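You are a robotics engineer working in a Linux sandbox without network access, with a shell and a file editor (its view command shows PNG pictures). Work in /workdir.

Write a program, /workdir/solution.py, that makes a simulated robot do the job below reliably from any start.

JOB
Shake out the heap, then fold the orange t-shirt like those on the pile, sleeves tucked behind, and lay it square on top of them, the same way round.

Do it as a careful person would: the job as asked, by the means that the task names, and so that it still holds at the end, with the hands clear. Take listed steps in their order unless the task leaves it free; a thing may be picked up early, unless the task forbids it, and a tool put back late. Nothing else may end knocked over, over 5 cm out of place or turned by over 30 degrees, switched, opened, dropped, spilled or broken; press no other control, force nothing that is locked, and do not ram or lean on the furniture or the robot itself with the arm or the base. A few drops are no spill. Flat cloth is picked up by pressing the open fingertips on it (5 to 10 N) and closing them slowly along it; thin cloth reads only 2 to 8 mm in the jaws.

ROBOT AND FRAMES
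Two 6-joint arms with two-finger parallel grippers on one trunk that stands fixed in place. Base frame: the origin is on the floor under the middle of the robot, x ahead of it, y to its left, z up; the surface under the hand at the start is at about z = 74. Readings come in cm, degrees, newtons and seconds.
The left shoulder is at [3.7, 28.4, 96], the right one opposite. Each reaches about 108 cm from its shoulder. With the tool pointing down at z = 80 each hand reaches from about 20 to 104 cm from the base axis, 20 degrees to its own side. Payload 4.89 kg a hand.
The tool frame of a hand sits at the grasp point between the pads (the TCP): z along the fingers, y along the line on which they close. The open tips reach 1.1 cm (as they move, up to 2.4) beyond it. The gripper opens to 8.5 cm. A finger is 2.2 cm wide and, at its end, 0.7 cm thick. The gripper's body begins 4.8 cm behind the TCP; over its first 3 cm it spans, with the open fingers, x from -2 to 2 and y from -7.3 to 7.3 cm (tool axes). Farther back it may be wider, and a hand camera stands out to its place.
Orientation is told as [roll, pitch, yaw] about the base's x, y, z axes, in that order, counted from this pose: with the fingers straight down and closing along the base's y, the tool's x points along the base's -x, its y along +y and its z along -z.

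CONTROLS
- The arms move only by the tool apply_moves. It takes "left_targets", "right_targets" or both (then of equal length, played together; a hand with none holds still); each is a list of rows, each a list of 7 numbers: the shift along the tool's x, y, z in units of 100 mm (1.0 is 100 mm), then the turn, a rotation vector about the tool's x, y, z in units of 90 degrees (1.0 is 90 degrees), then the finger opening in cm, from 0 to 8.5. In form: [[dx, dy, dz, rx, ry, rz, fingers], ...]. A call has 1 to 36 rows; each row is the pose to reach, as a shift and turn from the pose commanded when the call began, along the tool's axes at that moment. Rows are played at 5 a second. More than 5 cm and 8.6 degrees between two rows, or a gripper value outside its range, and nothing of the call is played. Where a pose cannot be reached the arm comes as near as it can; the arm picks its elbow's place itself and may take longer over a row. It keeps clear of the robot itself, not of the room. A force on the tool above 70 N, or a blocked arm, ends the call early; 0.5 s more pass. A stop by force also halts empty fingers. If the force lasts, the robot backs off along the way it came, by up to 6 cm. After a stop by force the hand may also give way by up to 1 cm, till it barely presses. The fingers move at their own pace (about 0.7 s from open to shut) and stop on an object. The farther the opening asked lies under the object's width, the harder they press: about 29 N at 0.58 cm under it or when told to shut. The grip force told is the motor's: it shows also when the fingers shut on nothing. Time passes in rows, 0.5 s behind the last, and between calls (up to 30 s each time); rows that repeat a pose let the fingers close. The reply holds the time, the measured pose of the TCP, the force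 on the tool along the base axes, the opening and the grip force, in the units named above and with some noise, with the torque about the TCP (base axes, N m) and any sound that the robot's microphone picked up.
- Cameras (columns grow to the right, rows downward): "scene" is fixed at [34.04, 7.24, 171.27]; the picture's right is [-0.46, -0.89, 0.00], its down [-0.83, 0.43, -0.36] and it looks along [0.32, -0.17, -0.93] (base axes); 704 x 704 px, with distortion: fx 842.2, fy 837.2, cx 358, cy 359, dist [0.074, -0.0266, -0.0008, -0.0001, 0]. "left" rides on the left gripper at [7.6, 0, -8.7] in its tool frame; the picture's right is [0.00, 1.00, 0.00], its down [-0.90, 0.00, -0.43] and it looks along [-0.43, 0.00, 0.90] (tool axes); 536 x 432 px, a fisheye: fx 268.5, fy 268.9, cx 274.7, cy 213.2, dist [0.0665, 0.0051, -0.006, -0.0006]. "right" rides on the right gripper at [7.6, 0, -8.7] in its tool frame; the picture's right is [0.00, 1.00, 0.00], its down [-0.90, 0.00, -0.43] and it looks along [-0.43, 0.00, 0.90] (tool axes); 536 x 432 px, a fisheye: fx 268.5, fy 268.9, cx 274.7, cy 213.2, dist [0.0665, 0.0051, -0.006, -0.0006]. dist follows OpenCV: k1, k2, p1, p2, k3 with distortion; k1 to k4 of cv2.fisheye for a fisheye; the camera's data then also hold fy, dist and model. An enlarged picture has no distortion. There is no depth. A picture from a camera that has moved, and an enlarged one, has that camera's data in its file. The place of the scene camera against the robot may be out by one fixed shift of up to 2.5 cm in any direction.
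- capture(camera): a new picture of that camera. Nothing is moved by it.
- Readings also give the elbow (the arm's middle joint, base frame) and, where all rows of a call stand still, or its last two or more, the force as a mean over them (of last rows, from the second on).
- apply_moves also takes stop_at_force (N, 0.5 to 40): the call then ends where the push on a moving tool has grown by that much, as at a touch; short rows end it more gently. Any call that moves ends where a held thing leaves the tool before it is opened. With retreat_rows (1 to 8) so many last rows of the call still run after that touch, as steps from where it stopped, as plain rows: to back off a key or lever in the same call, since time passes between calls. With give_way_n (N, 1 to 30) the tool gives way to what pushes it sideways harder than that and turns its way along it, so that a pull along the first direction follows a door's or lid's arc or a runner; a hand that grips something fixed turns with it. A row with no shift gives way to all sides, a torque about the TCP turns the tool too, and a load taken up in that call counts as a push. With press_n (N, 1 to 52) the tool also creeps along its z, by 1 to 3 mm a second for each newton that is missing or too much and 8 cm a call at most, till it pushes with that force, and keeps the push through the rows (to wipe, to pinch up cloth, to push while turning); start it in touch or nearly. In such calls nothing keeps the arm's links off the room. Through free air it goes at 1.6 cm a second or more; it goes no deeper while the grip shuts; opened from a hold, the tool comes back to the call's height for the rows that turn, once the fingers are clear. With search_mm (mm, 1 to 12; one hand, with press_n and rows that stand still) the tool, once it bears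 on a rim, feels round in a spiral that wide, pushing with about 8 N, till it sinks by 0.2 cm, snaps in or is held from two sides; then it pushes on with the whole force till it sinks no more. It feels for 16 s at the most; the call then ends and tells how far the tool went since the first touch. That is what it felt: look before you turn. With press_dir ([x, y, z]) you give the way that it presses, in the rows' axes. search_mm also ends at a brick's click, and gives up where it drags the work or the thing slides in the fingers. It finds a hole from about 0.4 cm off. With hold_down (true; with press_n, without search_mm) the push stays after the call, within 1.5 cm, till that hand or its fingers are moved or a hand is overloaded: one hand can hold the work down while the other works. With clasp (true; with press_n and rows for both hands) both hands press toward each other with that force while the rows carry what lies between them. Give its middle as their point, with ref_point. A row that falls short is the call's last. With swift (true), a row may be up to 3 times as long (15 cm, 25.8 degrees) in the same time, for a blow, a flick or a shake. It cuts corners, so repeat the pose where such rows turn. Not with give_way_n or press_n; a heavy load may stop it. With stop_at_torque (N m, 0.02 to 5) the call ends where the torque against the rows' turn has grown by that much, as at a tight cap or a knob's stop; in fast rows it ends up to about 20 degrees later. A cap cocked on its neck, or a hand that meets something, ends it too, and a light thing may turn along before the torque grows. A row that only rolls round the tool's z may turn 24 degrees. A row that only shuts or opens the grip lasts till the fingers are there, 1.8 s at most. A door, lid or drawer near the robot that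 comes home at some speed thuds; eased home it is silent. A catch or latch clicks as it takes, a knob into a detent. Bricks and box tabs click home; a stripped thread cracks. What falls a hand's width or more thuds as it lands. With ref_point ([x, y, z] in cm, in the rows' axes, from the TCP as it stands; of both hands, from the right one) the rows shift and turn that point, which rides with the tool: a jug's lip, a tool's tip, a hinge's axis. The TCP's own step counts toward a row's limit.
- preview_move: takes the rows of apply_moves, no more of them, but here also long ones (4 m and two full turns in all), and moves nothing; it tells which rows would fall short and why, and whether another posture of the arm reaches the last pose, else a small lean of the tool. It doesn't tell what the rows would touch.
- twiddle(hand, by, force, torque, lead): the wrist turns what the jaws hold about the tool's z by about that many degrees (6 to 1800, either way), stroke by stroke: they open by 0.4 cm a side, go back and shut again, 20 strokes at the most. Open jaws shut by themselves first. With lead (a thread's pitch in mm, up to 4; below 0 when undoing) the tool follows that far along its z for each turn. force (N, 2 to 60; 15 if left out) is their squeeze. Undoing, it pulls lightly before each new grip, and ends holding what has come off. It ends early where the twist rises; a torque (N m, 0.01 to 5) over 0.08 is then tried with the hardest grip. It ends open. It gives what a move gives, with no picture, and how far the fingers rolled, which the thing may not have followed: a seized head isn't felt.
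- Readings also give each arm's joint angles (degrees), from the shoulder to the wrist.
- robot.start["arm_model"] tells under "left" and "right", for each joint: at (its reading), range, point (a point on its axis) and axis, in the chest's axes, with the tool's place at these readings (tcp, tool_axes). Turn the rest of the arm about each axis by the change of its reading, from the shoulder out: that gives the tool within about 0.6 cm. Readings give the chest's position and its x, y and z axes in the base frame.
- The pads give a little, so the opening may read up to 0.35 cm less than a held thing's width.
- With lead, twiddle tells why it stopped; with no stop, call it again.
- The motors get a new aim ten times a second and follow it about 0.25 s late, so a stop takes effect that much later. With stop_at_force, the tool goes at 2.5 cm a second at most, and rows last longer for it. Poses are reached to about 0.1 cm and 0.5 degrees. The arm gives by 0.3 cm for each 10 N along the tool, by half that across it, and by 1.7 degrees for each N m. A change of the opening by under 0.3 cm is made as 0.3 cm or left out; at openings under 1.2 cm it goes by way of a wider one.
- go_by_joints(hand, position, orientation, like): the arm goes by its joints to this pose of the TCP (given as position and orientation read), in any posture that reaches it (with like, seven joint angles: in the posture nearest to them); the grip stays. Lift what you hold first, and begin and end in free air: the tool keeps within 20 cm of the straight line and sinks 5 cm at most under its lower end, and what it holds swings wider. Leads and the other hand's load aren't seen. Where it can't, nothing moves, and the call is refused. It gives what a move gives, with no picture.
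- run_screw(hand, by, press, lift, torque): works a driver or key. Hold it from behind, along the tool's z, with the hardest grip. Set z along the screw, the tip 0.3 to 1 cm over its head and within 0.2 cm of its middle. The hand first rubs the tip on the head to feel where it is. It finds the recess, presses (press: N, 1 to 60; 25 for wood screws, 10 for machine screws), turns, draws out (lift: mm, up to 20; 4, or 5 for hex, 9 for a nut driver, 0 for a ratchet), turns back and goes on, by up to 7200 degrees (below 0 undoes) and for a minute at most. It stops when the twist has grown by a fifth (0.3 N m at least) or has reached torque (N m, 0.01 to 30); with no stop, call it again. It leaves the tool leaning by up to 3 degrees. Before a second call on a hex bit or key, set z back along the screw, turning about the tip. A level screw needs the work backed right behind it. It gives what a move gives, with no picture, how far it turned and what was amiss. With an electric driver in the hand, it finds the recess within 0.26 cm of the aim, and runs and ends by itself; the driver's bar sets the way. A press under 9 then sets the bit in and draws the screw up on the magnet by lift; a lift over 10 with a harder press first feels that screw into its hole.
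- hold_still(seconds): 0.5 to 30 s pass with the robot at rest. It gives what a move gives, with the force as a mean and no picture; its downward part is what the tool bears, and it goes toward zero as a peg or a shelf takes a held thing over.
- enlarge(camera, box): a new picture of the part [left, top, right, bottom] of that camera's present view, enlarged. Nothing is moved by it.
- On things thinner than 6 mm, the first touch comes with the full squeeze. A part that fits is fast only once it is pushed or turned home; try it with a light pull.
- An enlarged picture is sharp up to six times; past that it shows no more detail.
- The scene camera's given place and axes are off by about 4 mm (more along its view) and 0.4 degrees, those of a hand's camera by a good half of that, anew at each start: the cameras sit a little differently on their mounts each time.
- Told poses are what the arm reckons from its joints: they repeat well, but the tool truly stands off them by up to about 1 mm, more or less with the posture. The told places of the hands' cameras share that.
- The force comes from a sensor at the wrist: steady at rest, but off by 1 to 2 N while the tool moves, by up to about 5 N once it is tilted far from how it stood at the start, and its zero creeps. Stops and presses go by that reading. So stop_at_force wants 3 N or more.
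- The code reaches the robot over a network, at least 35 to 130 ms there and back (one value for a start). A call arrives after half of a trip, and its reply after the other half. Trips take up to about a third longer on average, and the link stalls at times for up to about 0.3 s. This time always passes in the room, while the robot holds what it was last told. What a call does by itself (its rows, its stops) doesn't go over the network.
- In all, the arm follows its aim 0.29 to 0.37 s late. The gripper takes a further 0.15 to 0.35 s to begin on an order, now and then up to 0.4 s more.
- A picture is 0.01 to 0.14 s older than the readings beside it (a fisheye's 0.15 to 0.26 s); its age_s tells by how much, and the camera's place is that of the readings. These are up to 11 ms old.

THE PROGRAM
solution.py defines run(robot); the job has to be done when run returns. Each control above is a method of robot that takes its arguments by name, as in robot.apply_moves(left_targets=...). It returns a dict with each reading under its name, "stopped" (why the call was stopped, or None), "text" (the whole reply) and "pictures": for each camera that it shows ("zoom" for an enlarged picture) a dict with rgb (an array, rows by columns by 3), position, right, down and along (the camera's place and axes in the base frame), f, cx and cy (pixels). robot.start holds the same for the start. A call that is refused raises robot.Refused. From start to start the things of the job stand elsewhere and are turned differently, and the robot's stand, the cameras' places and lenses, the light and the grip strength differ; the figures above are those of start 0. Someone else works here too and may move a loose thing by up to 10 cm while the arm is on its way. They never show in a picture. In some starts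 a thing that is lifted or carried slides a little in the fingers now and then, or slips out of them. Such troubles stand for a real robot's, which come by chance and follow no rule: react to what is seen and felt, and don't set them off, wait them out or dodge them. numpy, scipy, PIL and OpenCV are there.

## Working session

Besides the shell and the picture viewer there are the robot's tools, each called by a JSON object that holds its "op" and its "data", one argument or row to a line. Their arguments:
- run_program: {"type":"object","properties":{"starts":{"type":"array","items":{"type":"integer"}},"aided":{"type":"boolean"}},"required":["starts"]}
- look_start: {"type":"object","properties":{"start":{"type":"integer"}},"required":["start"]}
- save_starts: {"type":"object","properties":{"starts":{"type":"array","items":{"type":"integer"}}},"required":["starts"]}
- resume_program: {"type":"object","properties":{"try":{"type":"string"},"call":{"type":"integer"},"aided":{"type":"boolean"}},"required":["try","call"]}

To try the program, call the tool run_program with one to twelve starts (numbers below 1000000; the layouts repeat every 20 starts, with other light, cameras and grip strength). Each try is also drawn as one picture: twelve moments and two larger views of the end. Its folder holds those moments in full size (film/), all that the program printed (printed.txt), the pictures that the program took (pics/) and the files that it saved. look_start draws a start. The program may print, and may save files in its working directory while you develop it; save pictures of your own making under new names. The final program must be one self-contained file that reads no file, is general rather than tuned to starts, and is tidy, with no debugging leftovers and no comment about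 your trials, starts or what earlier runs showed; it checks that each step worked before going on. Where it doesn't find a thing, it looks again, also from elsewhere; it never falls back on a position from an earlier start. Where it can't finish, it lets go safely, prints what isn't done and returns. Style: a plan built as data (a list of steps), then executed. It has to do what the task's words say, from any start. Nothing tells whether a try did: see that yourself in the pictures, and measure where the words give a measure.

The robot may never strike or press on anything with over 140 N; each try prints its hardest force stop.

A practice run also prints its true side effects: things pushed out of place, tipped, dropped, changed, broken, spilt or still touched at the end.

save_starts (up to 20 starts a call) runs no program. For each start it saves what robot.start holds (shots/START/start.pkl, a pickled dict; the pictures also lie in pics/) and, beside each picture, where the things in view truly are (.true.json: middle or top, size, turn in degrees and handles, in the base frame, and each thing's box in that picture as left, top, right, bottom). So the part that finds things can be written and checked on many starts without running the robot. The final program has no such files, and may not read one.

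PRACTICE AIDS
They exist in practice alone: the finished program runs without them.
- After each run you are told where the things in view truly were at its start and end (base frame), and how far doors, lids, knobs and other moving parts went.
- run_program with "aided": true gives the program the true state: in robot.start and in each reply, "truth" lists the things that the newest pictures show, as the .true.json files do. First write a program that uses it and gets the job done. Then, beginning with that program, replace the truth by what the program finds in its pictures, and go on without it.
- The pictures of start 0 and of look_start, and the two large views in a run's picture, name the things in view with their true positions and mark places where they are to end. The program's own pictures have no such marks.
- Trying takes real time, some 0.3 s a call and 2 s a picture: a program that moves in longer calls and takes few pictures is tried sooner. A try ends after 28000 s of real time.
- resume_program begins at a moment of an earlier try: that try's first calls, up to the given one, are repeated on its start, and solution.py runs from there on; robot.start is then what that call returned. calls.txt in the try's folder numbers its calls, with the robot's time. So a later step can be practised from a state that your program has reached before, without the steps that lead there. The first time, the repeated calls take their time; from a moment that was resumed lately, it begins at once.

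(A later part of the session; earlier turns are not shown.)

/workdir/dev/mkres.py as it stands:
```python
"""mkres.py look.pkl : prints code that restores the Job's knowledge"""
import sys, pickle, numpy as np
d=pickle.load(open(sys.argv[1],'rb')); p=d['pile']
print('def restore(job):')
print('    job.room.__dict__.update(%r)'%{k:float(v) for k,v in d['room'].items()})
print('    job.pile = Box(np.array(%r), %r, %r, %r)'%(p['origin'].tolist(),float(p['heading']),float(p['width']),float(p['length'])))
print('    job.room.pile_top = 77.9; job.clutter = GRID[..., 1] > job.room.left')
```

View /tmp/w/a.png

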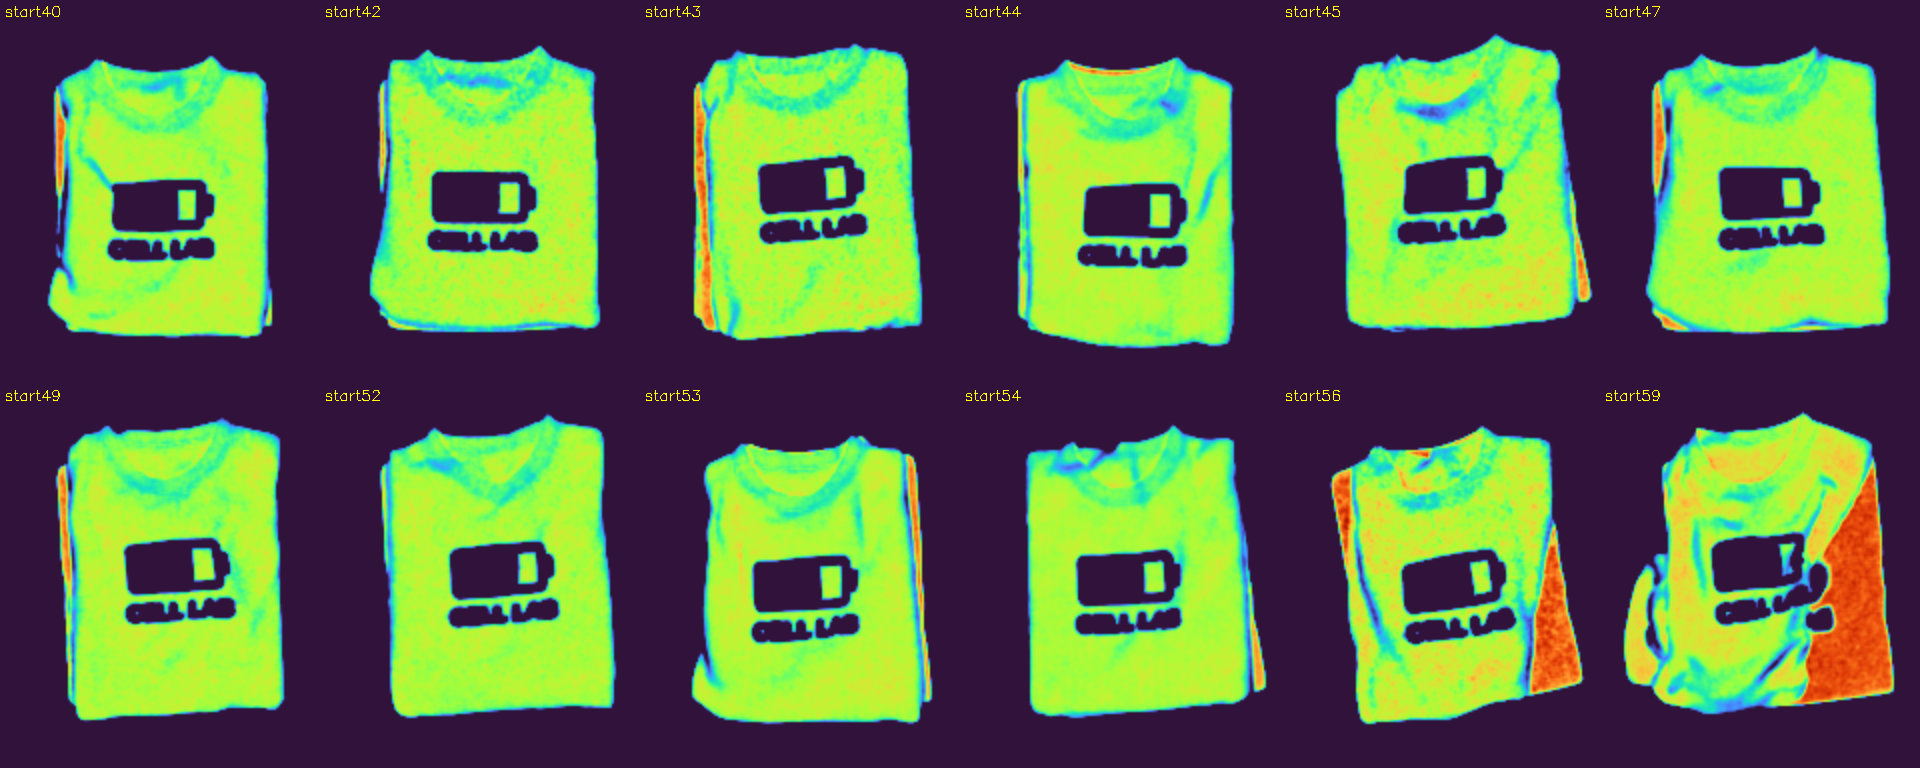

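```bash
cd /workdir; wc -l dev/src/*.py; cat dev/build.sh; cat dev/bx.sh; ls dev; ls runs | tail -15
```

```text
  109 dev/src/a_base.py
  190 dev/src/b_arms.py
  177 dev/src/c_vision.py
  532 dev/src/d_job.py
 1008 total
cd /workdir; cat dev/src/[a-d]_*.py > dev/main.py
if [ "$1" = final ]; then cp dev/main.py solution.py; else cat dev/main.py dev/var.py dev/hooks2.py > solution.py; fi
cd /workdir; cat dev/src/[a-d]_*.py > dev/main.py
( cat dev/main.py; [ -n "$2" ] && python3 dev/mkres.py $2; cat dev/$1.py dev/hooks2.py ) > solution.py; python3 -m py_compile solution.py
build.sh
bx.sh
core.py
e1.py
e2.py
e3.py
e4.py
e5.py
e6.py
e7.py
fake.py
hooks.py
hooks2.py
kin.py
lib0.py
lib1.py
m.png
m2.png
m_left.png
m_right.png
m_scene.png
main.py
mkres.py
mont.py
piles.py
src
src_v017
src_v021
truths.py
var.py
vis.py
x1.py
x2.py
x2b.py
x3.py
x4.py
x5.py
xlib.py
021_start38
022_start38
023_start38
024_start40
024_start42
024_start43
024_start44
024_start45
024_start47
024_start49
024_start52
024_start53
024_start54
024_start56
024_start59
```

```bash
cd /workdir; cat dev/src/a_base.py; cat dev/src/b_arms.py
```

```text
"""Shake out the heaped t-shirt, fold it like those on the pile and lay it square on top of them.

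The shirt is folded face up. For each fold both hands pinch it on the fold line, lift it until the part
beyond the line hangs behind the rest, and lay it down again on that part.
Lengths are in cm and angles in degrees, in the robot's base frame.
"""
import re
from dataclasses import dataclass
from typing import Callable

import cv2
import numpy as np
from scipy import ndimage
from scipy.optimize import least_squares
from scipy.spatial.transform import Rotation

HANDS = ("left", "right")
SIDE = {"left": 1, "right": -1}
OTHER = {"left": "right", "right": "left"}
TOOL_DOWN = np.diag([-1.0, 1.0, -1.0])
WIDE_OPEN, FINGER_WIDTH = 8.5, 2.2
EMPTY_JAWS, ONE_LAYER, SEVERAL_LAYERS = 0.04, 0.1, 0.3
TABLE_TOP = 74.0


class Setback(Exception):
    """A step did not have its effect."""


# ---------------------------------------------------------------- geometry

def norm(v):
    return np.linalg.norm(v, axis=-1)


def unit(v):
    return np.asarray(v) / (norm(v)[..., None] + 1e-9)


def bearing(v):
    return float(np.degrees(np.arctan2(v[1], v[0])))


def toward(angle):
    return np.array([np.cos(np.radians(angle)), np.sin(np.radians(angle))])


def wrap(angle, period=360.0):
    return (angle + period / 2) % period - period / 2


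def at(xy, z):
    return np.array([xy[0], xy[1], z], float)


@dataclass
class Frame:
    """Level axes on a shirt: 'up' runs along the heading, from hem to collar, and 'across' to the left of it."""
    origin: np.ndarray
    heading: float

    @property
    def axes(self):
        return np.array([toward(self.heading + 90), toward(self.heading)])

    def point(self, across, up):
        return self.origin + np.stack([across, up], -1) @ self.axes

    def local(self, points):
        return (points - self.origin) @ self.axes.T

    def shifted(self, across, up):
        return Frame(self.point(across, up), self.heading)

    def toward(self, other, share):
        return Frame(self.origin + share * (other.origin - self.origin), self.heading + share * (other.heading - self.heading))


@dataclass
class Box(Frame):
    """A folded shirt; the origin is the middle of its folded edge."""
    width: float
    length: float

    @property
    def middle(self):
        return self.point(0, self.length / 2)

    @property
    def corners(self):
        return self.point(np.array([1, -1, -1, 1]) * self.width / 2, np.array([0, 0, 1, 1]) * self.length)

    def beyond(self, points):
        """How far these points lie outside the box."""
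        half = np.array([self.width, self.length]) / 2
        return (np.abs(self.local(points) - (0, half[1])) - half).max(-1)


@dataclass
class Room:
    """The table's edges (x), the wall behind the pile (y), and the free stretch (y) between pile and clutter."""
    near: float = 15.0
    far: float = 110.0
    wall: float = -90.0
    right: float = -60.0
    left: float = 60.0
    pile_top: float = TABLE_TOP + 4


# ---------------------------------------------------------------- arms

def tip_length(opening):
    """How far the fingertips reach beyond the TCP at this opening."""
    return 2.4 - 5.715 * (1 - np.sqrt(1 - ((opening / 2 - 0.55) / 5.715) ** 2))


def tool_axes(yaw, leans):
    """Axes of a tool turned by yaw, then leaned (degrees along base x, y) away from straight down."""
    turns = Rotation.from_rotvec(np.c_[leans[:, 1], -leans[:, 0], np.zeros(len(leans))], degrees=True)
    return (turns * Rotation.from_euler("z", yaw, degrees=True)).as_matrix() @ TOOL_DOWN


@dataclass
class Pose:
    """Place of the fingertips, tool axes, finger opening, and how far the arm falls short of it."""
    tip: np.ndarray
    axes: np.ndarray
    opening: float
    strain: float = 0.0

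    @property
    def tcp(self):
        return self.tip - tip_length(self.opening) * self.axes[:, 2]

    def moved(self, shift=(0, 0, 0), opening=None):
        return Pose(self.tip + shift, self.axes, self.opening if opening is None else opening)

    def turn_to(self, other):
        return Rotation.from_matrix(self.axes.T @ other.axes).as_rotvec(degrees=True)

    def part_way(self, other, share):
        axes = self.axes @ Rotation.from_rotvec(share * self.turn_to(other), degrees=True).as_matrix()
        opening = float(np.clip(self.opening + share * (other.opening - self.opening), 0, WIDE_OPEN))
        return Pose(self.tcp + share * (other.tcp - self.tcp) + tip_length(opening) * axes[:, 2], axes, opening)

    def row_to(self, other):
        shift = self.axes.T @ (other.tcp - self.tcp)
        return [*(shift / 10).tolist(), *(self.turn_to(other) / 90).tolist(), float(other.opening)]


class Arms:
    """Both arms, moved by fingertip poses."""
    UPPER_ARM, FOREARM, SIDE_OFFSET, WRIST_LINK, HAND_LENGTH = 42.5, 39.2, 13.4, 10.0, 26.5
    FOLDED, EASY, STRETCHED, CLEARANCE = 20.0, 78.5, 81.2, 3.8
    LEANS = np.array([(x, y) for x in range(-100, 101, 4) for y in range(-100, 101, 4) if np.hypot(x, y) <= 100])

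    def __init__(self, robot, room):
        self.robot, self.room, self.state = robot, room, robot.start
        self.base = {h: np.add(robot.start["chest position"], (6, 42 * SIDE[h], 0)) for h in HANDS}
        self.grip = {h: min(self.state[h + "_opening"], WIDE_OPEN) for h in HANDS}
        self.yaw = {h: self.state[h + "_orientation"][2] for h in HANDS}

    def pose(self, hand):
        axes = Rotation.from_euler("xyz", self.state[hand + "_orientation"], degrees=True).as_matrix() @ TOOL_DOWN
        return Pose(self.state[hand + "_position"] + tip_length(self.grip[hand]) * axes[:, 2], axes, self.grip[hand])

    def holds(self, hand, thickness=EMPTY_JAWS):
        return self.grip[hand] == 0 and self.state[hand + "_opening"] > thickness

    def wrist(self, hand, tip, axes):
        """For each of the tool axes: the wrist's centre, the forearm's end, and the step aside from there."""
        centre = tip - self.HAND_LENGTH * axes[:, :, 2]
        out = centre[:, :2] - self.base[hand][:2]
        azimuth = np.arctan2(out[:, 1], out[:, 0]) + SIDE[hand] * np.arcsin(np.minimum(self.SIDE_OFFSET / norm(out), 1))
        normal = np.c_[-np.sin(azimuth), np.cos(azimuth), np.zeros(len(axes))]
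        aside = -SIDE[hand] * self.SIDE_OFFSET * normal
        return centre, centre - self.WRIST_LINK * unit(np.cross(axes[:, :, 2], normal)) - aside, aside

    def skeleton(self, hand, pose):
        """Points along an arm in this pose, and its thickness there."""
        centre, forearm, aside = (part[0] for part in self.wrist(hand, pose.tip, pose.axes[None]))
        base = self.base[hand]
        stretch, along = norm(forearm - base), unit(forearm - base)
        ahead = min((stretch ** 2 + self.UPPER_ARM ** 2 - self.FOREARM ** 2) / (2 * stretch), self.UPPER_ARM)
        elbow = base + ahead * along + np.sqrt(self.UPPER_ARM ** 2 - ahead ** 2) * unit((0, 0, 1) - along[2] * along)
        joints = [(base, 7.5), (base + 1.15 * aside, 6.5), (elbow + aside, 6), (elbow, 6), (forearm, 4.5),
                  (forearm + aside, 4.5), (centre, 5), (pose.tip, 3)]
        joints = np.array([np.r_[point, radius] for point, radius in joints])
        balls = np.linspace(joints[:-1], joints[1:], 9).reshape(-1, 4)
        return balls[:, :3], balls[:, 3]

    def strain(self, hand, tip, axes, beside=None):
        """By how much each of the tool axes is out of reach or too near a wall, the table or the other hand's arm."""
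        centre, forearm, aside = self.wrist(hand, tip, axes)
        stretch = norm(forearm - self.base[hand])
        excess = [stretch - self.STRETCHED, 0.05 * (stretch - self.EASY), self.FOLDED - stretch,
                  24 - norm((centre - self.base[hand])[:, :2]),
                  30 * (np.abs((unit(aside) * axes[:, :, 2]).sum(1)) - 0.87)]
        hand_parts = [(tip + axes @ (7.6, 0, -11.5), 3.5), (tip + axes @ (0, 4.5, -8), 3), (tip + axes @ (0, -4.5, -8), 3)]
        for point, radius in [(forearm, 7), (centre, 7)] + hand_parts:
            floor = np.where(point[:, 1] < self.room.right - 2, self.room.pile_top, TABLE_TOP)
            excess += [point[:, 0] + radius - self.room.far, self.room.wall + radius - point[:, 1],
                       floor + radius - point[:, 2]]
        if beside:
            balls, radii = self.skeleton(OTHER[hand], beside)
            wrist_parts = [forearm, forearm + aside, (forearm + aside + centre) / 2, centre - 2 * axes[:, :, 2],
                           centre + 5 * axes[:, :, 2], centre + 12 * axes[:, :, 2]]
            for point, radius in [(point, 4.3) for point in wrist_parts] + hand_parts:
                excess.append(radius + self.CLEARANCE - (norm(point[:, None] - balls) - radii).min(1))
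        return np.maximum(excess, 0).sum(0)

    def azimuth(self, hand, tip):
        return bearing(self.wrist(hand, tip, TOOL_DOWN[None])[2][0]) + 90 * SIDE[hand]

    def reach(self, hand, tip, yaw=None, opening=None, lean=(0, 0), beside=None, level=False):
        """A pose with the fingertips there, leaning off the wished lean no more than reach and room demand."""
        tip = np.asarray(tip, float)
        azimuth = self.azimuth(hand, tip)
        self.yaw[hand] = np.clip(self.yaw[hand] if yaw is None else yaw, azimuth - 150, azimuth + 150)
        axes = tool_axes(self.yaw[hand], self.LEANS)
        strains = self.strain(hand, tip, axes, beside)
        best = np.argmin(norm(self.LEANS - lean) + 100 * strains + 150 * level * np.abs(axes[:, 2, 1]))
        return Pose(tip, axes[best], self.grip[hand] if opening is None else opening, max(strains[best] - 0.2, 0))

    def line(self, hand, start, end, count, lean=(0, 0)):
        return [self.reach(hand, tip, lean=lean) for tip in np.linspace(start, end, count + 1)[1:]]

    def over(self, hand, tip, closing, opening, slack=0.0, turn_after=0.0):
        """Yaw and pose that set both fingertips level about this point, to close along that bearing."""
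        easiest = self.azimuth(hand, tip) - turn_after / 2
        options = []
        for twist in np.linspace(-slack, slack, 7):
            yaw = easiest + wrap(closing + twist - 90 - easiest, 180)
            leans = np.arange(-48, 49, 4)[:, None] * toward(yaw)
            axes = tool_axes(yaw, leans)
            cost = norm(leans) + 100 * self.strain(hand, tip, axes) + 0.5 * abs(twist)
            options.append((cost.min(), yaw, Pose(tip, axes[cost.argmin()], opening)))
        return min(options, key=lambda option: option[0])[1:]

    def swing(self, goal, yaws, opening=None, rise=0.0):
        """Ways that take both hands to these points, turning about their middle so that they stay apart."""
        def describe(tips):
            across = tips["left"] - tips["right"]
            return np.r_[(tips["left"] + tips["right"]) / 2, wrap(bearing(across) - 90), norm(across[:2]), across[2]]

        start = {h: self.pose(h).moved((0, 0, rise)) for h in HANDS}
        first, last, first_yaws = describe({h: start[h].tip for h in HANDS}), describe(goal), dict(self.yaw)
        count = int(max(abs(last[3] - first[3]) / 25, norm(last[:3] - first[:3]) / 45)) + 1
        ways = {h: [start[h]] if rise else [] for h in HANDS}
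        for share in np.arange(1, count + 1) / count:
            now = first + share * (last - first)
            across = at(now[4] * toward(now[3] + 90), now[5])
            for h in HANDS:
                yaw = first_yaws[h] + share * (yaws[h] - first_yaws[h])
                ways[h].append(self.reach(h, now[:3] + SIDE[h] * across / 2, yaw, opening))
        return ways

    def play(self, rows, **options):
        """Play equally long lists of poses, one pose a row. Returns how many rows were used up."""
        targets = {h + "_targets": [self.pose(h).row_to(pose) for pose in poses] for h, poses in rows.items()}
        held = [h for h, poses in rows.items() if self.holds(h) and poses[-1].opening == 0]
        try:
            self.state = self.robot.apply_moves(**targets, **options)
        except self.robot.Refused as refusal:
            raise Setback(f"a move was refused: {refusal}")
        ended = re.search(r"\brow (\d+)", self.state["text"])
        played = min(int(ended[1]) if ended else 36, *map(len, rows.values()))
        self.grip.update({h: poses[played - 1].opening for h, poses in rows.items()})
        if self.state["stopped"] and "stop_at_force" not in options:
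            raise Setback(self.state["stopped"])
        if not all(map(self.holds, held)):
            raise Setback("the shirt slipped out of the fingers")
        return played

    def rows(self, ways, step):
        """The hands' ways cut into rows, in step with each other."""
        here = {h: self.pose(h) for h in ways}
        rows = {h: [] for h in ways}
        for k in range(max(map(len, ways.values()))):
            goal = {h: way[min(k, len(way) - 1)] for h, way in ways.items()}
            count = 1 + int(max(max(norm(goal[h].tcp - here[h].tcp) / step, norm(here[h].turn_to(goal[h])) / 8.2)
                                for h in ways))
            for h in ways:
                rows[h] += [here[h].part_way(goal[h], (i + 1) / count) for i in range(count)]
            here = goal
        return rows

    def move(self, ways, step=4.8, settle=0, **options):
        """Take the hands through their lists of poses; after a row that falls short they go on with the next."""
        ways = {h: way + way[-1:] * settle for h, way in ways.items()}
        for _ in range(14):
            rows = self.rows(ways, step)
            played = self.play({h: poses[:36] for h, poses in rows.items()}, **options)
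            ways = {h: poses[played:] for h, poses in rows.items()}
            if self.state["stopped"] or not any(ways.values()):
                return
        raise Setback("the arms cannot follow their way")
```

```bash
cd /workdir; cat dev/src/c_vision.py
```

```text
# ---------------------------------------------------------------- seeing

ORANGE = 0.14
CELL = 0.25
GRID = np.stack(np.meshgrid(np.arange(8, 115, CELL), np.arange(-90, 80, CELL), indexing="ij"), -1)

# The left half of a t-shirt's outline as (across, up), from the back of the neck; HEM from the middle of the hem.
HALF_BODY, COLLAR_TIPS = 23.4, 1.3
COLLAR = [(0, -0.3), (4, 0), (7.3, COLLAR_TIPS), (8.6, -0.5), (12, -1.9)]
SHOULDER = [(12, -1.9), (20, -5)]
HEM = [[(0, 0), (HALF_BODY - 2, 0)], [(HALF_BODY, 2), (HALF_BODY, 16)]]


def project(picture, points):
    """Pixels at which a picture shows these points."""
    rays = np.asarray(points, float) - picture["position"]
    x, y, z = (rays @ picture[axis] for axis in ("right", "down", "along"))
    if picture.get("model") == "fisheye":
        radius = np.hypot(x, y) + 1e-9
        angle = np.minimum(np.arctan2(radius, z), 1.4)
        scale = angle * np.polyval([*picture["dist"][::-1], 1], angle ** 2) / radius
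    else:
        scale = 1 / np.maximum(z, 1e-3)
    return np.stack([picture["f"] * x * scale + picture["cx"],
                     picture.get("fy", picture["f"]) * y * scale + picture["cy"]], -1)


def top_view(picture, height, grid=GRID):
    """The picture laid onto a level plane, one pixel per cell; black where it shows nothing."""
    pixels = project(picture, np.dstack([grid, np.full(grid.shape[:2], height)])).astype(np.float32)
    view = cv2.remap(picture["rgb"], pixels[..., 0], pixels[..., 1], cv2.INTER_LINEAR, borderMode=cv2.BORDER_REPLICATE)
    rows, columns = picture["rgb"].shape[:2]
    view[((pixels < 0) | (pixels > (columns - 1, rows - 1))).any(-1)] = 0
    return view


def warmth(view):
    """Red over blue, whatever the brightness."""
    view = cv2.GaussianBlur(view.astype(np.float32), (0, 0), 0.7)
    return (view[..., 0] - view[..., 2]) / (view.sum(-1) + 20)


def is_orange(view):
    return warmth(view) > ORANGE


def grown(mask, by):
    """A mask grown (or, below zero, shrunk) by so many cm."""
    if by < 0:
        return ~grown(~mask, -by)
    return cv2.distanceTransform((~mask).astype(np.uint8), cv2.DIST_L2, 5) <= by / CELL


def sample(image, points):
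    return ndimage.map_coordinates(image, ((points - GRID[0, 0]) / CELL).T, order=1, mode="nearest")


def area(mask):
    return mask.sum() * CELL ** 2


def patches(mask, smallest):
    """The connected parts of a mask that have at least this area, the largest first."""
    labels, _ = ndimage.label(mask)
    sizes = np.bincount(labels.ravel())[1:] * CELL ** 2
    return [labels == i + 1 for i in np.argsort(-sizes) if sizes[i] >= smallest]


def table_edges(views):
    """The x of the table's near and far edge: where its blue tint begins and ends."""
    rise = 0
    for view in views:
        plain = ~grown(is_orange(view) | (view.sum(-1) == 0), 2) & (np.abs(GRID[..., 1]) < 40)
        rise = rise + (np.clip(ndimage.gaussian_filter(warmth(view), 2, order=(1, 0)), -0.01, 0.01) * plain).sum(1)
    xs = GRID[:, 0, 0]
    return xs[np.argmin(rise * (xs < 50))], xs[np.argmax(rise * (xs > 70))]


def things_on_table(view, room):
    """Cells of the table whose colour is not the table's own."""
    tint = warmth(view)
    table = (GRID[..., 0] > room.near + 3) & (GRID[..., 0] < room.far - 12) & ~grown(view.sum(-1) == 0, 1)
    return table & (np.abs(tint - np.median(tint[table])) > 0.06)


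class Outline:
    """A garment as seen from above."""

    def __init__(self, cloth, ink=None):
        self.mask = ndimage.binary_fill_holes(cloth)
        self.points = GRID[self.mask]
        self.middle = self.points.mean(0)
        self.area = area(self.mask)
        self.ink = self.mask & (~cloth if ink is None else ink)
        self.lettering = GRID[self.ink]
        outside, inside = (cv2.distanceTransform(m.astype(np.uint8), cv2.DIST_L2, 5) for m in (~self.mask, self.mask))
        self.distance = ndimage.gaussian_filter((outside - inside).astype(float) * CELL, 1)

    def gap(self, points):
        """How far these points lie outside the outline (below zero: inside)."""
        return sample(self.distance, points)

    def farthest_from(self, point):
        return self.points[np.argmax(norm(self.points - point))]

    def outermost(self, direction):
        return self.points[np.argmax(self.points @ direction)]

    def corner(self, near, inset=2.0):
        """Where to pinch the corner near this point, and the bearing in which the corner points."""
        tip = self.points[np.argmin(norm(self.points - near))]
        out = unit(tip - self.points[norm(self.points - tip) < 6].mean(0))
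        return tip - inset * out, bearing(out)

    def fit(self, lines, guess):
        """The frame in which these lines and their mirror images lie best on the outline, and their mean gap."""
        half = np.concatenate([np.linspace(a, b, int(2 * norm(np.subtract(a, b))), endpoint=False)
                               for line in lines for a, b in zip(line, line[1:])])
        shape = np.r_[half, half * (-1, 1)]

        def shifted(by):
            return Frame(guess.origin + by[:2], guess.heading + by[2])

        best = least_squares(lambda by: self.gap(shifted(by).point(*shape.T)), np.zeros(3), loss="soft_l1", f_scale=0.4)
        return shifted(best.x), np.abs(best.fun).mean()

    def hem(self):
        """The frame of the hem, if it lies straight with both its corners free."""
        hull = cv2.approxPolyDP(cv2.convexHull(self.points.astype(np.float32)), 1.5, True)[:, 0].astype(float)
        fits = [self.fit(HEM, Frame((a + b) / 2, bearing(a - b) - 90)) for a in hull for b in hull
                if abs(norm(a - b) - 2 * HALF_BODY) < 9 and (self.middle - a) @ toward(bearing(a - b) - 90) > 12]
        frame, gap = min(fits, key=lambda fit: fit[1], default=(None, np.inf))
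        return frame if gap < 1.0 else None

    def shows_print(self, frame, within=HALF_BODY):
        """Whether the chest print lies on top, with its middle no farther than this from the frame's midline."""
        return len(self.lettering) * CELL ** 2 > 12 and abs(np.median(frame.local(self.lettering)[:, 0])) < within

    def follow_print(self, earlier, frame, heading):
        """Where a frame of an earlier outline lies now, judged by the chest print; it faces about this heading."""
        middle = np.median(frame.local(earlier.lettering), axis=0)
        places = middle[:, None] + np.mgrid[-9:9:0.4, -8:8:0.4].reshape(2, -1)
        guess = np.r_[np.median(self.lettering, axis=0) - middle @ Frame(0, heading).axes, heading]
        for blur in 5, 2:
            then, now = (ndimage.gaussian_filter(outline.ink * 1.0, blur) for outline in (earlier, self))
            wanted = sample(then, frame.point(*places))
            guess = least_squares(lambda p: sample(now, Frame(p[:2], p[2]).point(*places)) - wanted, guess).x
        return Frame(guess[:2], guess[2])

    def extents(self, frame, axis, places):
        """Least and greatest coordinate along one axis of the frame, at these places along the other."""
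        local = frame.local(self.points)
        cuts = [local[np.abs(local[:, 1 - axis] - place) < 0.4, axis] for place in places]
        return np.array([(cut.min(), cut.max()) if len(cut) else (0, 0) for cut in cuts]) + (-CELL / 3, CELL / 3)

    def box(self):
        """The rectangle of a folded shirt that lies with its collar away from the robot."""
        frame = Frame(self.middle, wrap(cv2.minAreaRect(self.points.astype(np.float32))[2], 90))
        places = np.arange(-12, 11)
        for _ in range(2):
            sides = self.extents(frame, 0, places)
            slope, offset = np.polyfit(places, sides.mean(1), 1)
            frame = Frame(frame.point(offset, 0), frame.heading + np.degrees(np.arctan(slope)))
        ends = self.extents(frame, 1, np.arange(-10, 11))
        fold = np.median(ends[:, 0])
        return Box(frame.point(0, fold), frame.heading, np.median(np.diff(sides)), ends[:, 1].max() - fold)


def folded_shirts(view):
    """The boxes of the orange rectangles in a top view."""
    orange = ndimage.binary_fill_holes(is_orange(view))
    outlines = [Outline(grown(core, 7) & orange) for core in patches(grown(orange, -5), 200)]
    boxes = [(outline.box(), outline) for outline in outlines]
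    return [box for box, outline in boxes if abs(outline.area / (box.width * box.length) - 0.95) < 0.06
            and box.beyond(outline.points).max() < 3]
```

```bash
cd /workdir; sed -n 1,290p dev/src/d_job.py
```

```text
# ---------------------------------------------------------------- the job

HEM_FOLD_EXTRA = -0.3
SLIDE_PAST = 1.7
TOLERANCE, STICKING_OUT = 2.5, 1.5


@dataclass
class Hold:
    """Where a hand's shut fingers stand on the shirt, and from which bearing and how far they gather the cloth."""
    across: float
    up: float
    side: float
    opening: float
    sweep: float = 3.8

    def out(self, frame):
        return toward(frame.heading + self.side)


def as_ways(stations):
    return {h: [station[h] for station in stations] for h in stations[0]}


class Job:
    """What is known of the table, the pile and the shirt, and the steps that work on them."""

    def __init__(self, robot):
        self.robot, self.room = robot, Room()
        self.arms = Arms(robot, self.room)
        self.clutter = self.pile = self.pile_picture = self.stack = None
        self.shirt = self.neck = self.fold_depth = self.offset = None
        self.setbacks = 0
        self.last_round = False

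    def insist(self, neat, complaint):
        """A flaw that is only untidy sets the work back as long as there is time to do it again."""
        if not neat and not self.last_round:
            raise Setback(complaint)

    # ------------------------------------------------------------ looking

    def overviews(self):
        """Pictures of the whole table from both hands; more of them from another place on demand."""
        arms = self.arms
        for x, z in (42, 143), (50, 152):
            tips = {h: at((x, 18 * SIDE[h]), z) for h in HANDS}
            ways = arms.swing(tips, dict.fromkeys(HANDS, 0), WIDE_OPEN)
            arms.move({h: ways[h][:-1] + [arms.reach(h, tips[h], 0, WIDE_OPEN, (8, 0))] for h in HANDS}, settle=2)
            yield {h: self.robot.capture(camera=h)["pictures"][h] for h in HANDS}

    def enlarged(self, hand, picture, points, height):
        pixels = project(picture, np.c_[points, np.full(len(points), height)])
        last = np.subtract(picture["rgb"].shape[1::-1], 1)
        box = np.r_[np.maximum(pixels.min(0) - 18, 0), np.minimum(pixels.max(0) + 18, last)]
        return self.robot.enlarge(camera=hand, box=box.astype(int).tolist())["pictures"]["zoom"]

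    def note_pile(self, picture):
        """Take the pile's place from a picture, if it lies free there."""
        boxes = folded_shirts(top_view(picture, self.room.pile_top - 1))
        if self.pile:
            boxes = [box for box in boxes if norm(box.middle - self.pile.middle) < 14
                     and abs(box.width - self.pile.width) + abs(box.length - self.pile.length) < 5]
        if boxes:
            self.pile = max(boxes, key=lambda box: box.width * box.length)
            self.room.right = self.pile.corners[:, 1].max() + 2
            self.room.wall = self.pile.corners[:, 1].min() - 2
        return bool(boxes)

    def view_pile(self):
        """An enlarged picture of the pile from right above it."""
        arms, middle = self.arms, self.pile.middle
        arms.move({"left": [arms.reach("left", (42, 18, 135), 0, WIDE_OPEN)],
                   "right": [arms.reach("right", at(middle + (4, 7), 135), 0, WIDE_OPEN, (-8, 0))]}, settle=3)
        picture = self.robot.capture(camera="right")["pictures"]["right"]
        return self.enlarged("right", picture, middle + 1.4 * (self.pile.corners - middle), self.room.pile_top)

    def feel_pile_top(self):
        arms = self.arms
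        above = arms.reach("right", at(self.pile.middle, TABLE_TOP + 16), 0, 3.0)
        arms.move({"right": [above]})
        arms.move({"right": [above.moved((0, 0, -15))]}, 0.5, stop_at_force=3)
        self.room.pile_top = arms.pose("right").tip[2]
        arms.move({"right": [above]})

    def measure_pile(self):
        """Find the pile's outline exactly, in a picture from above it."""
        for pictures in self.overviews():
            self.note_pile(pictures["right"])
            picture = self.view_pile()
            if self.note_pile(picture):
                self.pile_picture = picture
                return
        raise Setback("the pile does not lie free")

    def find_shirt(self, thickness):
        """The outline of the shirt on the free part of the table, if it lies there."""
        height = TABLE_TOP + thickness / 2
        for pictures in self.overviews():
            self.note_pile(pictures["right"])
            free = (GRID[..., 1] > self.room.right - 1) & (GRID[..., 0] > self.room.near) & ~self.clutter
            left, right = (is_orange(top_view(pictures[h], height)) for h in HANDS)
            for rough in patches(left & grown(right, 1) & free, 100):
                picture = self.enlarged("left", pictures["left"], GRID[rough], height)
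                for cloth in patches(is_orange(top_view(picture, height)) & grown(rough, 1), 50):
                    return Outline(cloth)
        return None

    def look(self, thickness=0.8):
        self.shirt = self.find_shirt(thickness)
        if not self.shirt:
            raise Setback("the shirt is not to be seen on the table")

    def find_on_pile(self):
        """The outline of the shirt on the pile, told from the pile by its shade, if it lies there."""
        height = self.room.pile_top + 0.8
        before, after = (warmth(top_view(picture, height)) for picture in (self.pile_picture, self.view_pile()))
        around, inside = self.pile.beyond(GRID) < 7, self.pile.beyond(GRID) < -3
        shade = np.median(before[inside]) + np.median((after - before)[around & (after < 0) & (before < 0)])
        orange = around & (after > ORANGE)
        self.stack = next(map(Outline, patches(orange, 500)), None)
        other = ndimage.binary_fill_holes(orange & (np.abs(after - shade) > 0.018))
        return next((Outline(patch, ~orange) for patch in patches(grown(grown(other, -0.6), 0.6), 100)), None)

    def look_on_pile(self):
        """Follow the shirt onto the pile. Returns how far its middle lies to the left of and beyond its place."""
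        earlier, self.shirt = self.shirt, self.find_on_pile()
        if not self.shirt or not self.shirt.shows_print(self.pile, 13):
            raise Setback("the shirt does not lie face up on the pile")
        self.neck = self.shirt.follow_print(earlier, self.neck, self.pile.heading)
        return self.place_on_pile().local(self.neck.point(0, -self.fold_depth / 2)) + (0, self.fold_depth / 2)

    def place_on_pile(self):
        """Where the frame of the shirt's neck belongs."""
        return self.pile.shifted(0, (self.pile.length + self.fold_depth - COLLAR_TIPS) / 2)

    # ------------------------------------------------------------ handling cloth

    def close_on(self, poses, sides=dict.fromkeys(HANDS, (0, 0)), thickness=ONE_LAYER):
        """Press the open fingertips on the cloth and shut them along it, to end in these poses.

        A hand that is given a side gathers from there alone: its other finger stands still and pins the cloth.
        """
        arms = self.arms

        def gaping(hand, share, shift):
            pose = poses[hand]
            opening = share * pose.opening
            return pose.moved(opening / 2 * at(sides[hand], abs(pose.axes[2, 1])) + shift, opening)

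        for wider, force, enough in (0, 7, thickness), (1.5, 10, ONE_LAYER):
            poses = {h: pose.moved(opening=min(pose.opening + wider, WIDE_OPEN)) for h, pose in poses.items()}
            arms.move({h: [gaping(h, 1, (0, 0, z)) for z in [3] * (4 if wider else 1) + [1.2, 0]] for h in poses})
            shares = [1, 0.8, 0.6, 0.4, 0.2, 0, 0, 0]
            arms.play({h: [gaping(h, share, 0.08 * (-1) ** i * pose.axes[:, 0] + (0, 0, -0.25))
                           for i, share in enumerate(shares)] for h, pose in poses.items()}, press_n=force)
            poses = {h: pose for h, pose in poses.items() if not arms.holds(h, enough)}
            if not poses:
                return
            arms.move({h: [arms.pose(h).moved((0, 0, 3))] for h in poses})
        raise Setback("the fingers caught no cloth")

    def pinch(self, spots, opening=5.0, slack=35.0, turn_after=0.0, height=TABLE_TOP + 0.6):
        """Pinch the cloth at each hand's (point, closing bearing); a hand without one waits aside."""
        arms = self.arms
        yaws, poses = dict.fromkeys(HANDS, 0), {}
        for h, (point, closing) in spots.items():
            yaws[h], poses[h] = arms.over(h, at(point, height), closing, opening, slack, turn_after)
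        goal = {h: poses[h].tip + (0, 0, 16) if h in poses else at((36, 34 * SIDE[h]), 135) for h in HANDS}
        ways = arms.swing(goal, yaws, opening)
        arms.move({h: ways[h] + [poses[h].moved((0, 0, 7))] if h in poses else ways[h] for h in HANDS})
        self.close_on(poses)

    def station(self, holds, frame, height, leans=None, swept=False, most_lag=0):
        """Both hands' poses at their holds with the shirt's frame there, leaning so along y or else with level tips.

        As far as its reach demands, the left hand lags behind by swinging round the right one.
        """
        def pose(hand, point, beside=None):
            yaw = frame.heading + wrap(holds[hand].side - 45, 180) - 45
            return self.arms.reach(hand, at(point, height), yaw, 0.0, (0, leans[hand] if leans else 0), beside, not leans)

        points = {h: frame.point(hold.across, hold.up) + swept * hold.sweep * hold.out(frame) for h, hold in holds.items()}
        poses = {"right": pose("right", points["right"])}
        if "left" in holds:
            line = points["left"] - points["right"]
            options = [pose("left", points["right"] + norm(line) * toward(bearing(line) - lag), poses["right"])
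                       for lag in range(0, most_lag + 1, 2)]
            poses["left"] = min(options, key=lambda option: option.strain)
        return poses

    def take_hold(self, holds, frame, height):
        """Pinch the holds through all their layers."""
        poses = {h: pose.moved(opening=holds[h].opening) for h, pose in self.station(holds, frame, height).items()}
        aside = {"left": (0, 10, 0), "right": (0, 0, 0)}
        self.arms.move({h: [pose.moved(aside[h] - 20 * pose.axes[:, 2]), pose.moved(-7 * pose.axes[:, 2])]
                        for h, pose in poses.items()})
        self.close_on(poses, {h: hold.out(frame) for h, hold in holds.items()}, SEVERAL_LAYERS)

    def landing(self, holds, frame, height, leans):
        """The stations at which the holds are let go, and at which their sweeps end."""
        stations = [self.station(holds, frame, height, leans, swept) for swept in (False, True)]
        for pose in (pose for station in stations for pose in station.values()):
            pose.tip[2] += FINGER_WIDTH / 2 * abs(pose.axes[2, 0])
        return stations

    def shake(self, hands, depth):
        dips = [-depth, -depth, 0, 0] * 2
        self.arms.play({h: [self.arms.pose(h).moved((0, 0, dip)) for dip in dips] for h in hands}, swift=True)

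    def let_go(self, ways, swept=None, step=4.8):
        """Follow these ways, open the fingers, sweep on to those poses to smooth the pinches away, and back off."""
        self.arms.move(ways, step)
        sweeps = {h: [way[-1].part_way(swept[h] if swept else way[-1], share).moved((0, 0, 0.3 * share), 4.3)
                      for share in (0.05, 0.12, 0.2, 1)] for h, way in ways.items()}
        self.arms.move({h: way + [way[-1].moved((0, 0, 4) - 7 * way[-1].axes[:, 2])] for h, way in sweeps.items()}, 4)

    def lane(self, half_width):
        """The y along which something of this half width is laid: clear of the pile and easy to reach."""
        return max(self.room.right + half_width + 2, 0)

    def shake_by_one_end(self, hand):
        """Let the pinched shirt hang from one hand, shake it, and trail it across the table. Returns where it ends."""
        arms, room, side = self.arms, self.room, SIDE[hand]
        own, other = (room.left - 12, room.right + 12)[::side]
        start, end = np.array([room.near + 16, own]), np.array([room.near + 60, other])
        base = arms.base[hand][:2]
        end = base + unit(end - base) * min(100, norm(end - base))
        arms.move({hand: [arms.pose(hand).moved((0, 0, 14)), arms.reach(hand, at(start, TABLE_TOP + 92), -30 * side)]})
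        self.shake([hand], 12)
        self.let_go({hand: [arms.reach(hand, at(start, TABLE_TOP + 78)),
                            arms.reach(hand, at(end, TABLE_TOP + 2.5), -40 * side)]})
        return end

    def take_two(self, spots, heading=0.0):
        """Pinch the left and the right hand's spot. Returns their distance and the yaws that face this heading."""
        across = spots[0][0] - spots[1][0]
        turn = wrap(heading + 90 - bearing(across))
        self.pinch(dict(zip(HANDS, spots)), turn_after=turn)
        return norm(across), {h: self.arms.yaw[h] + turn for h in HANDS}

    def spread(self, spots, stretch):
        """Hang the shirt from two spots, pull it taut between them, shake it, and lay it out toward the robot."""
        arms, room = self.arms, self.room
        span, yaws = self.take_two(spots)
        start_x, end_x = min(room.far - 10, 93), min(room.near + 6, 31)
        y = self.lane(39 if span > 55 else 31)
        hang = {h: at((start_x, y + SIDE[h] * (span / 2 - 1.5)), TABLE_TOP + 71) for h in HANDS}
        arms.move(arms.swing(hang, yaws, rise=9))
        taut = {h: [arms.pose(h).moved((0, SIDE[h] * stretch / 2, 0))] for h in HANDS}
        arms.move(taut, 0.5, stop_at_force=3)
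        self.shake(HANDS, 8)
        tops = {h: arms.pose(h).moved((0, 0, -8)) for h in HANDS}
        self.let_go({h: [top] + arms.line(h, top.tip, (end_x, top.tip[1], TABLE_TOP + 1.5), 2)
                     for h, top in tops.items()})
        self.look()

    def turn_round(self, spots):
        """Turn the shirt by its hem corners: a quarter turn, a change of hands, and another quarter turn."""
        arms, room = self.arms, self.room
        span, yaws = self.take_two(spots, -90)

        def tips(y, heading, height):
            frame = Frame(np.array([room.near + 34, y]), heading)
            return {h: at(frame.point(SIDE[h] * (span / 2 - 0.5), 0), TABLE_TOP + height) for h in HANDS}

        high, low, end = tips(-12, -65, 66), tips(max(room.right + 7, -26), -90, 26), tips(2, -90, 1.5)
        arms.move(arms.swing(high, {h: yaws[h] + 25 for h in HANDS}, rise=9))
        self.let_go({h: [arms.reach(h, low[h], yaws[h]), arms.reach(h, end[h])] for h in HANDS})
        self.look()
        self.spread([self.shirt.corner(end[h][:2] + (5 * SIDE[h], 8)) for h in ("right", "left")], 10)

    def put_down(self):
        """Lay what hangs from the hands on the free part of the table."""
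        arms = self.arms
        tips = {h: arms.pose(h).tip for h in HANDS}
        holding = [h for h in HANDS if arms.holds(h) and tips[h][2] > self.room.pile_top + 9]
        if not holding:
            return
        half_span = norm(tips["left"] - tips["right"]) / 2 - 1 if len(holding) == 2 else 16

        def goal(x, height):
            return {h: at((self.room.near + x, self.lane(35) + SIDE[h] * half_span), TABLE_TOP + height) for h in HANDS}

        yaws = {h: -90 * SIDE[h] if half_span < 15 else arms.yaw[h] for h in HANDS}
        arms.move(arms.swing(goal(55, 66), yaws, rise=8 * all(tip[2] < 110 for tip in tips.values())))
        self.let_go({h: [arms.reach(h, tip)] for h, tip in goal(18, 4).items()})

    def withdraw(self, hand):
        """Open one hand and take it up and to its own side."""
```

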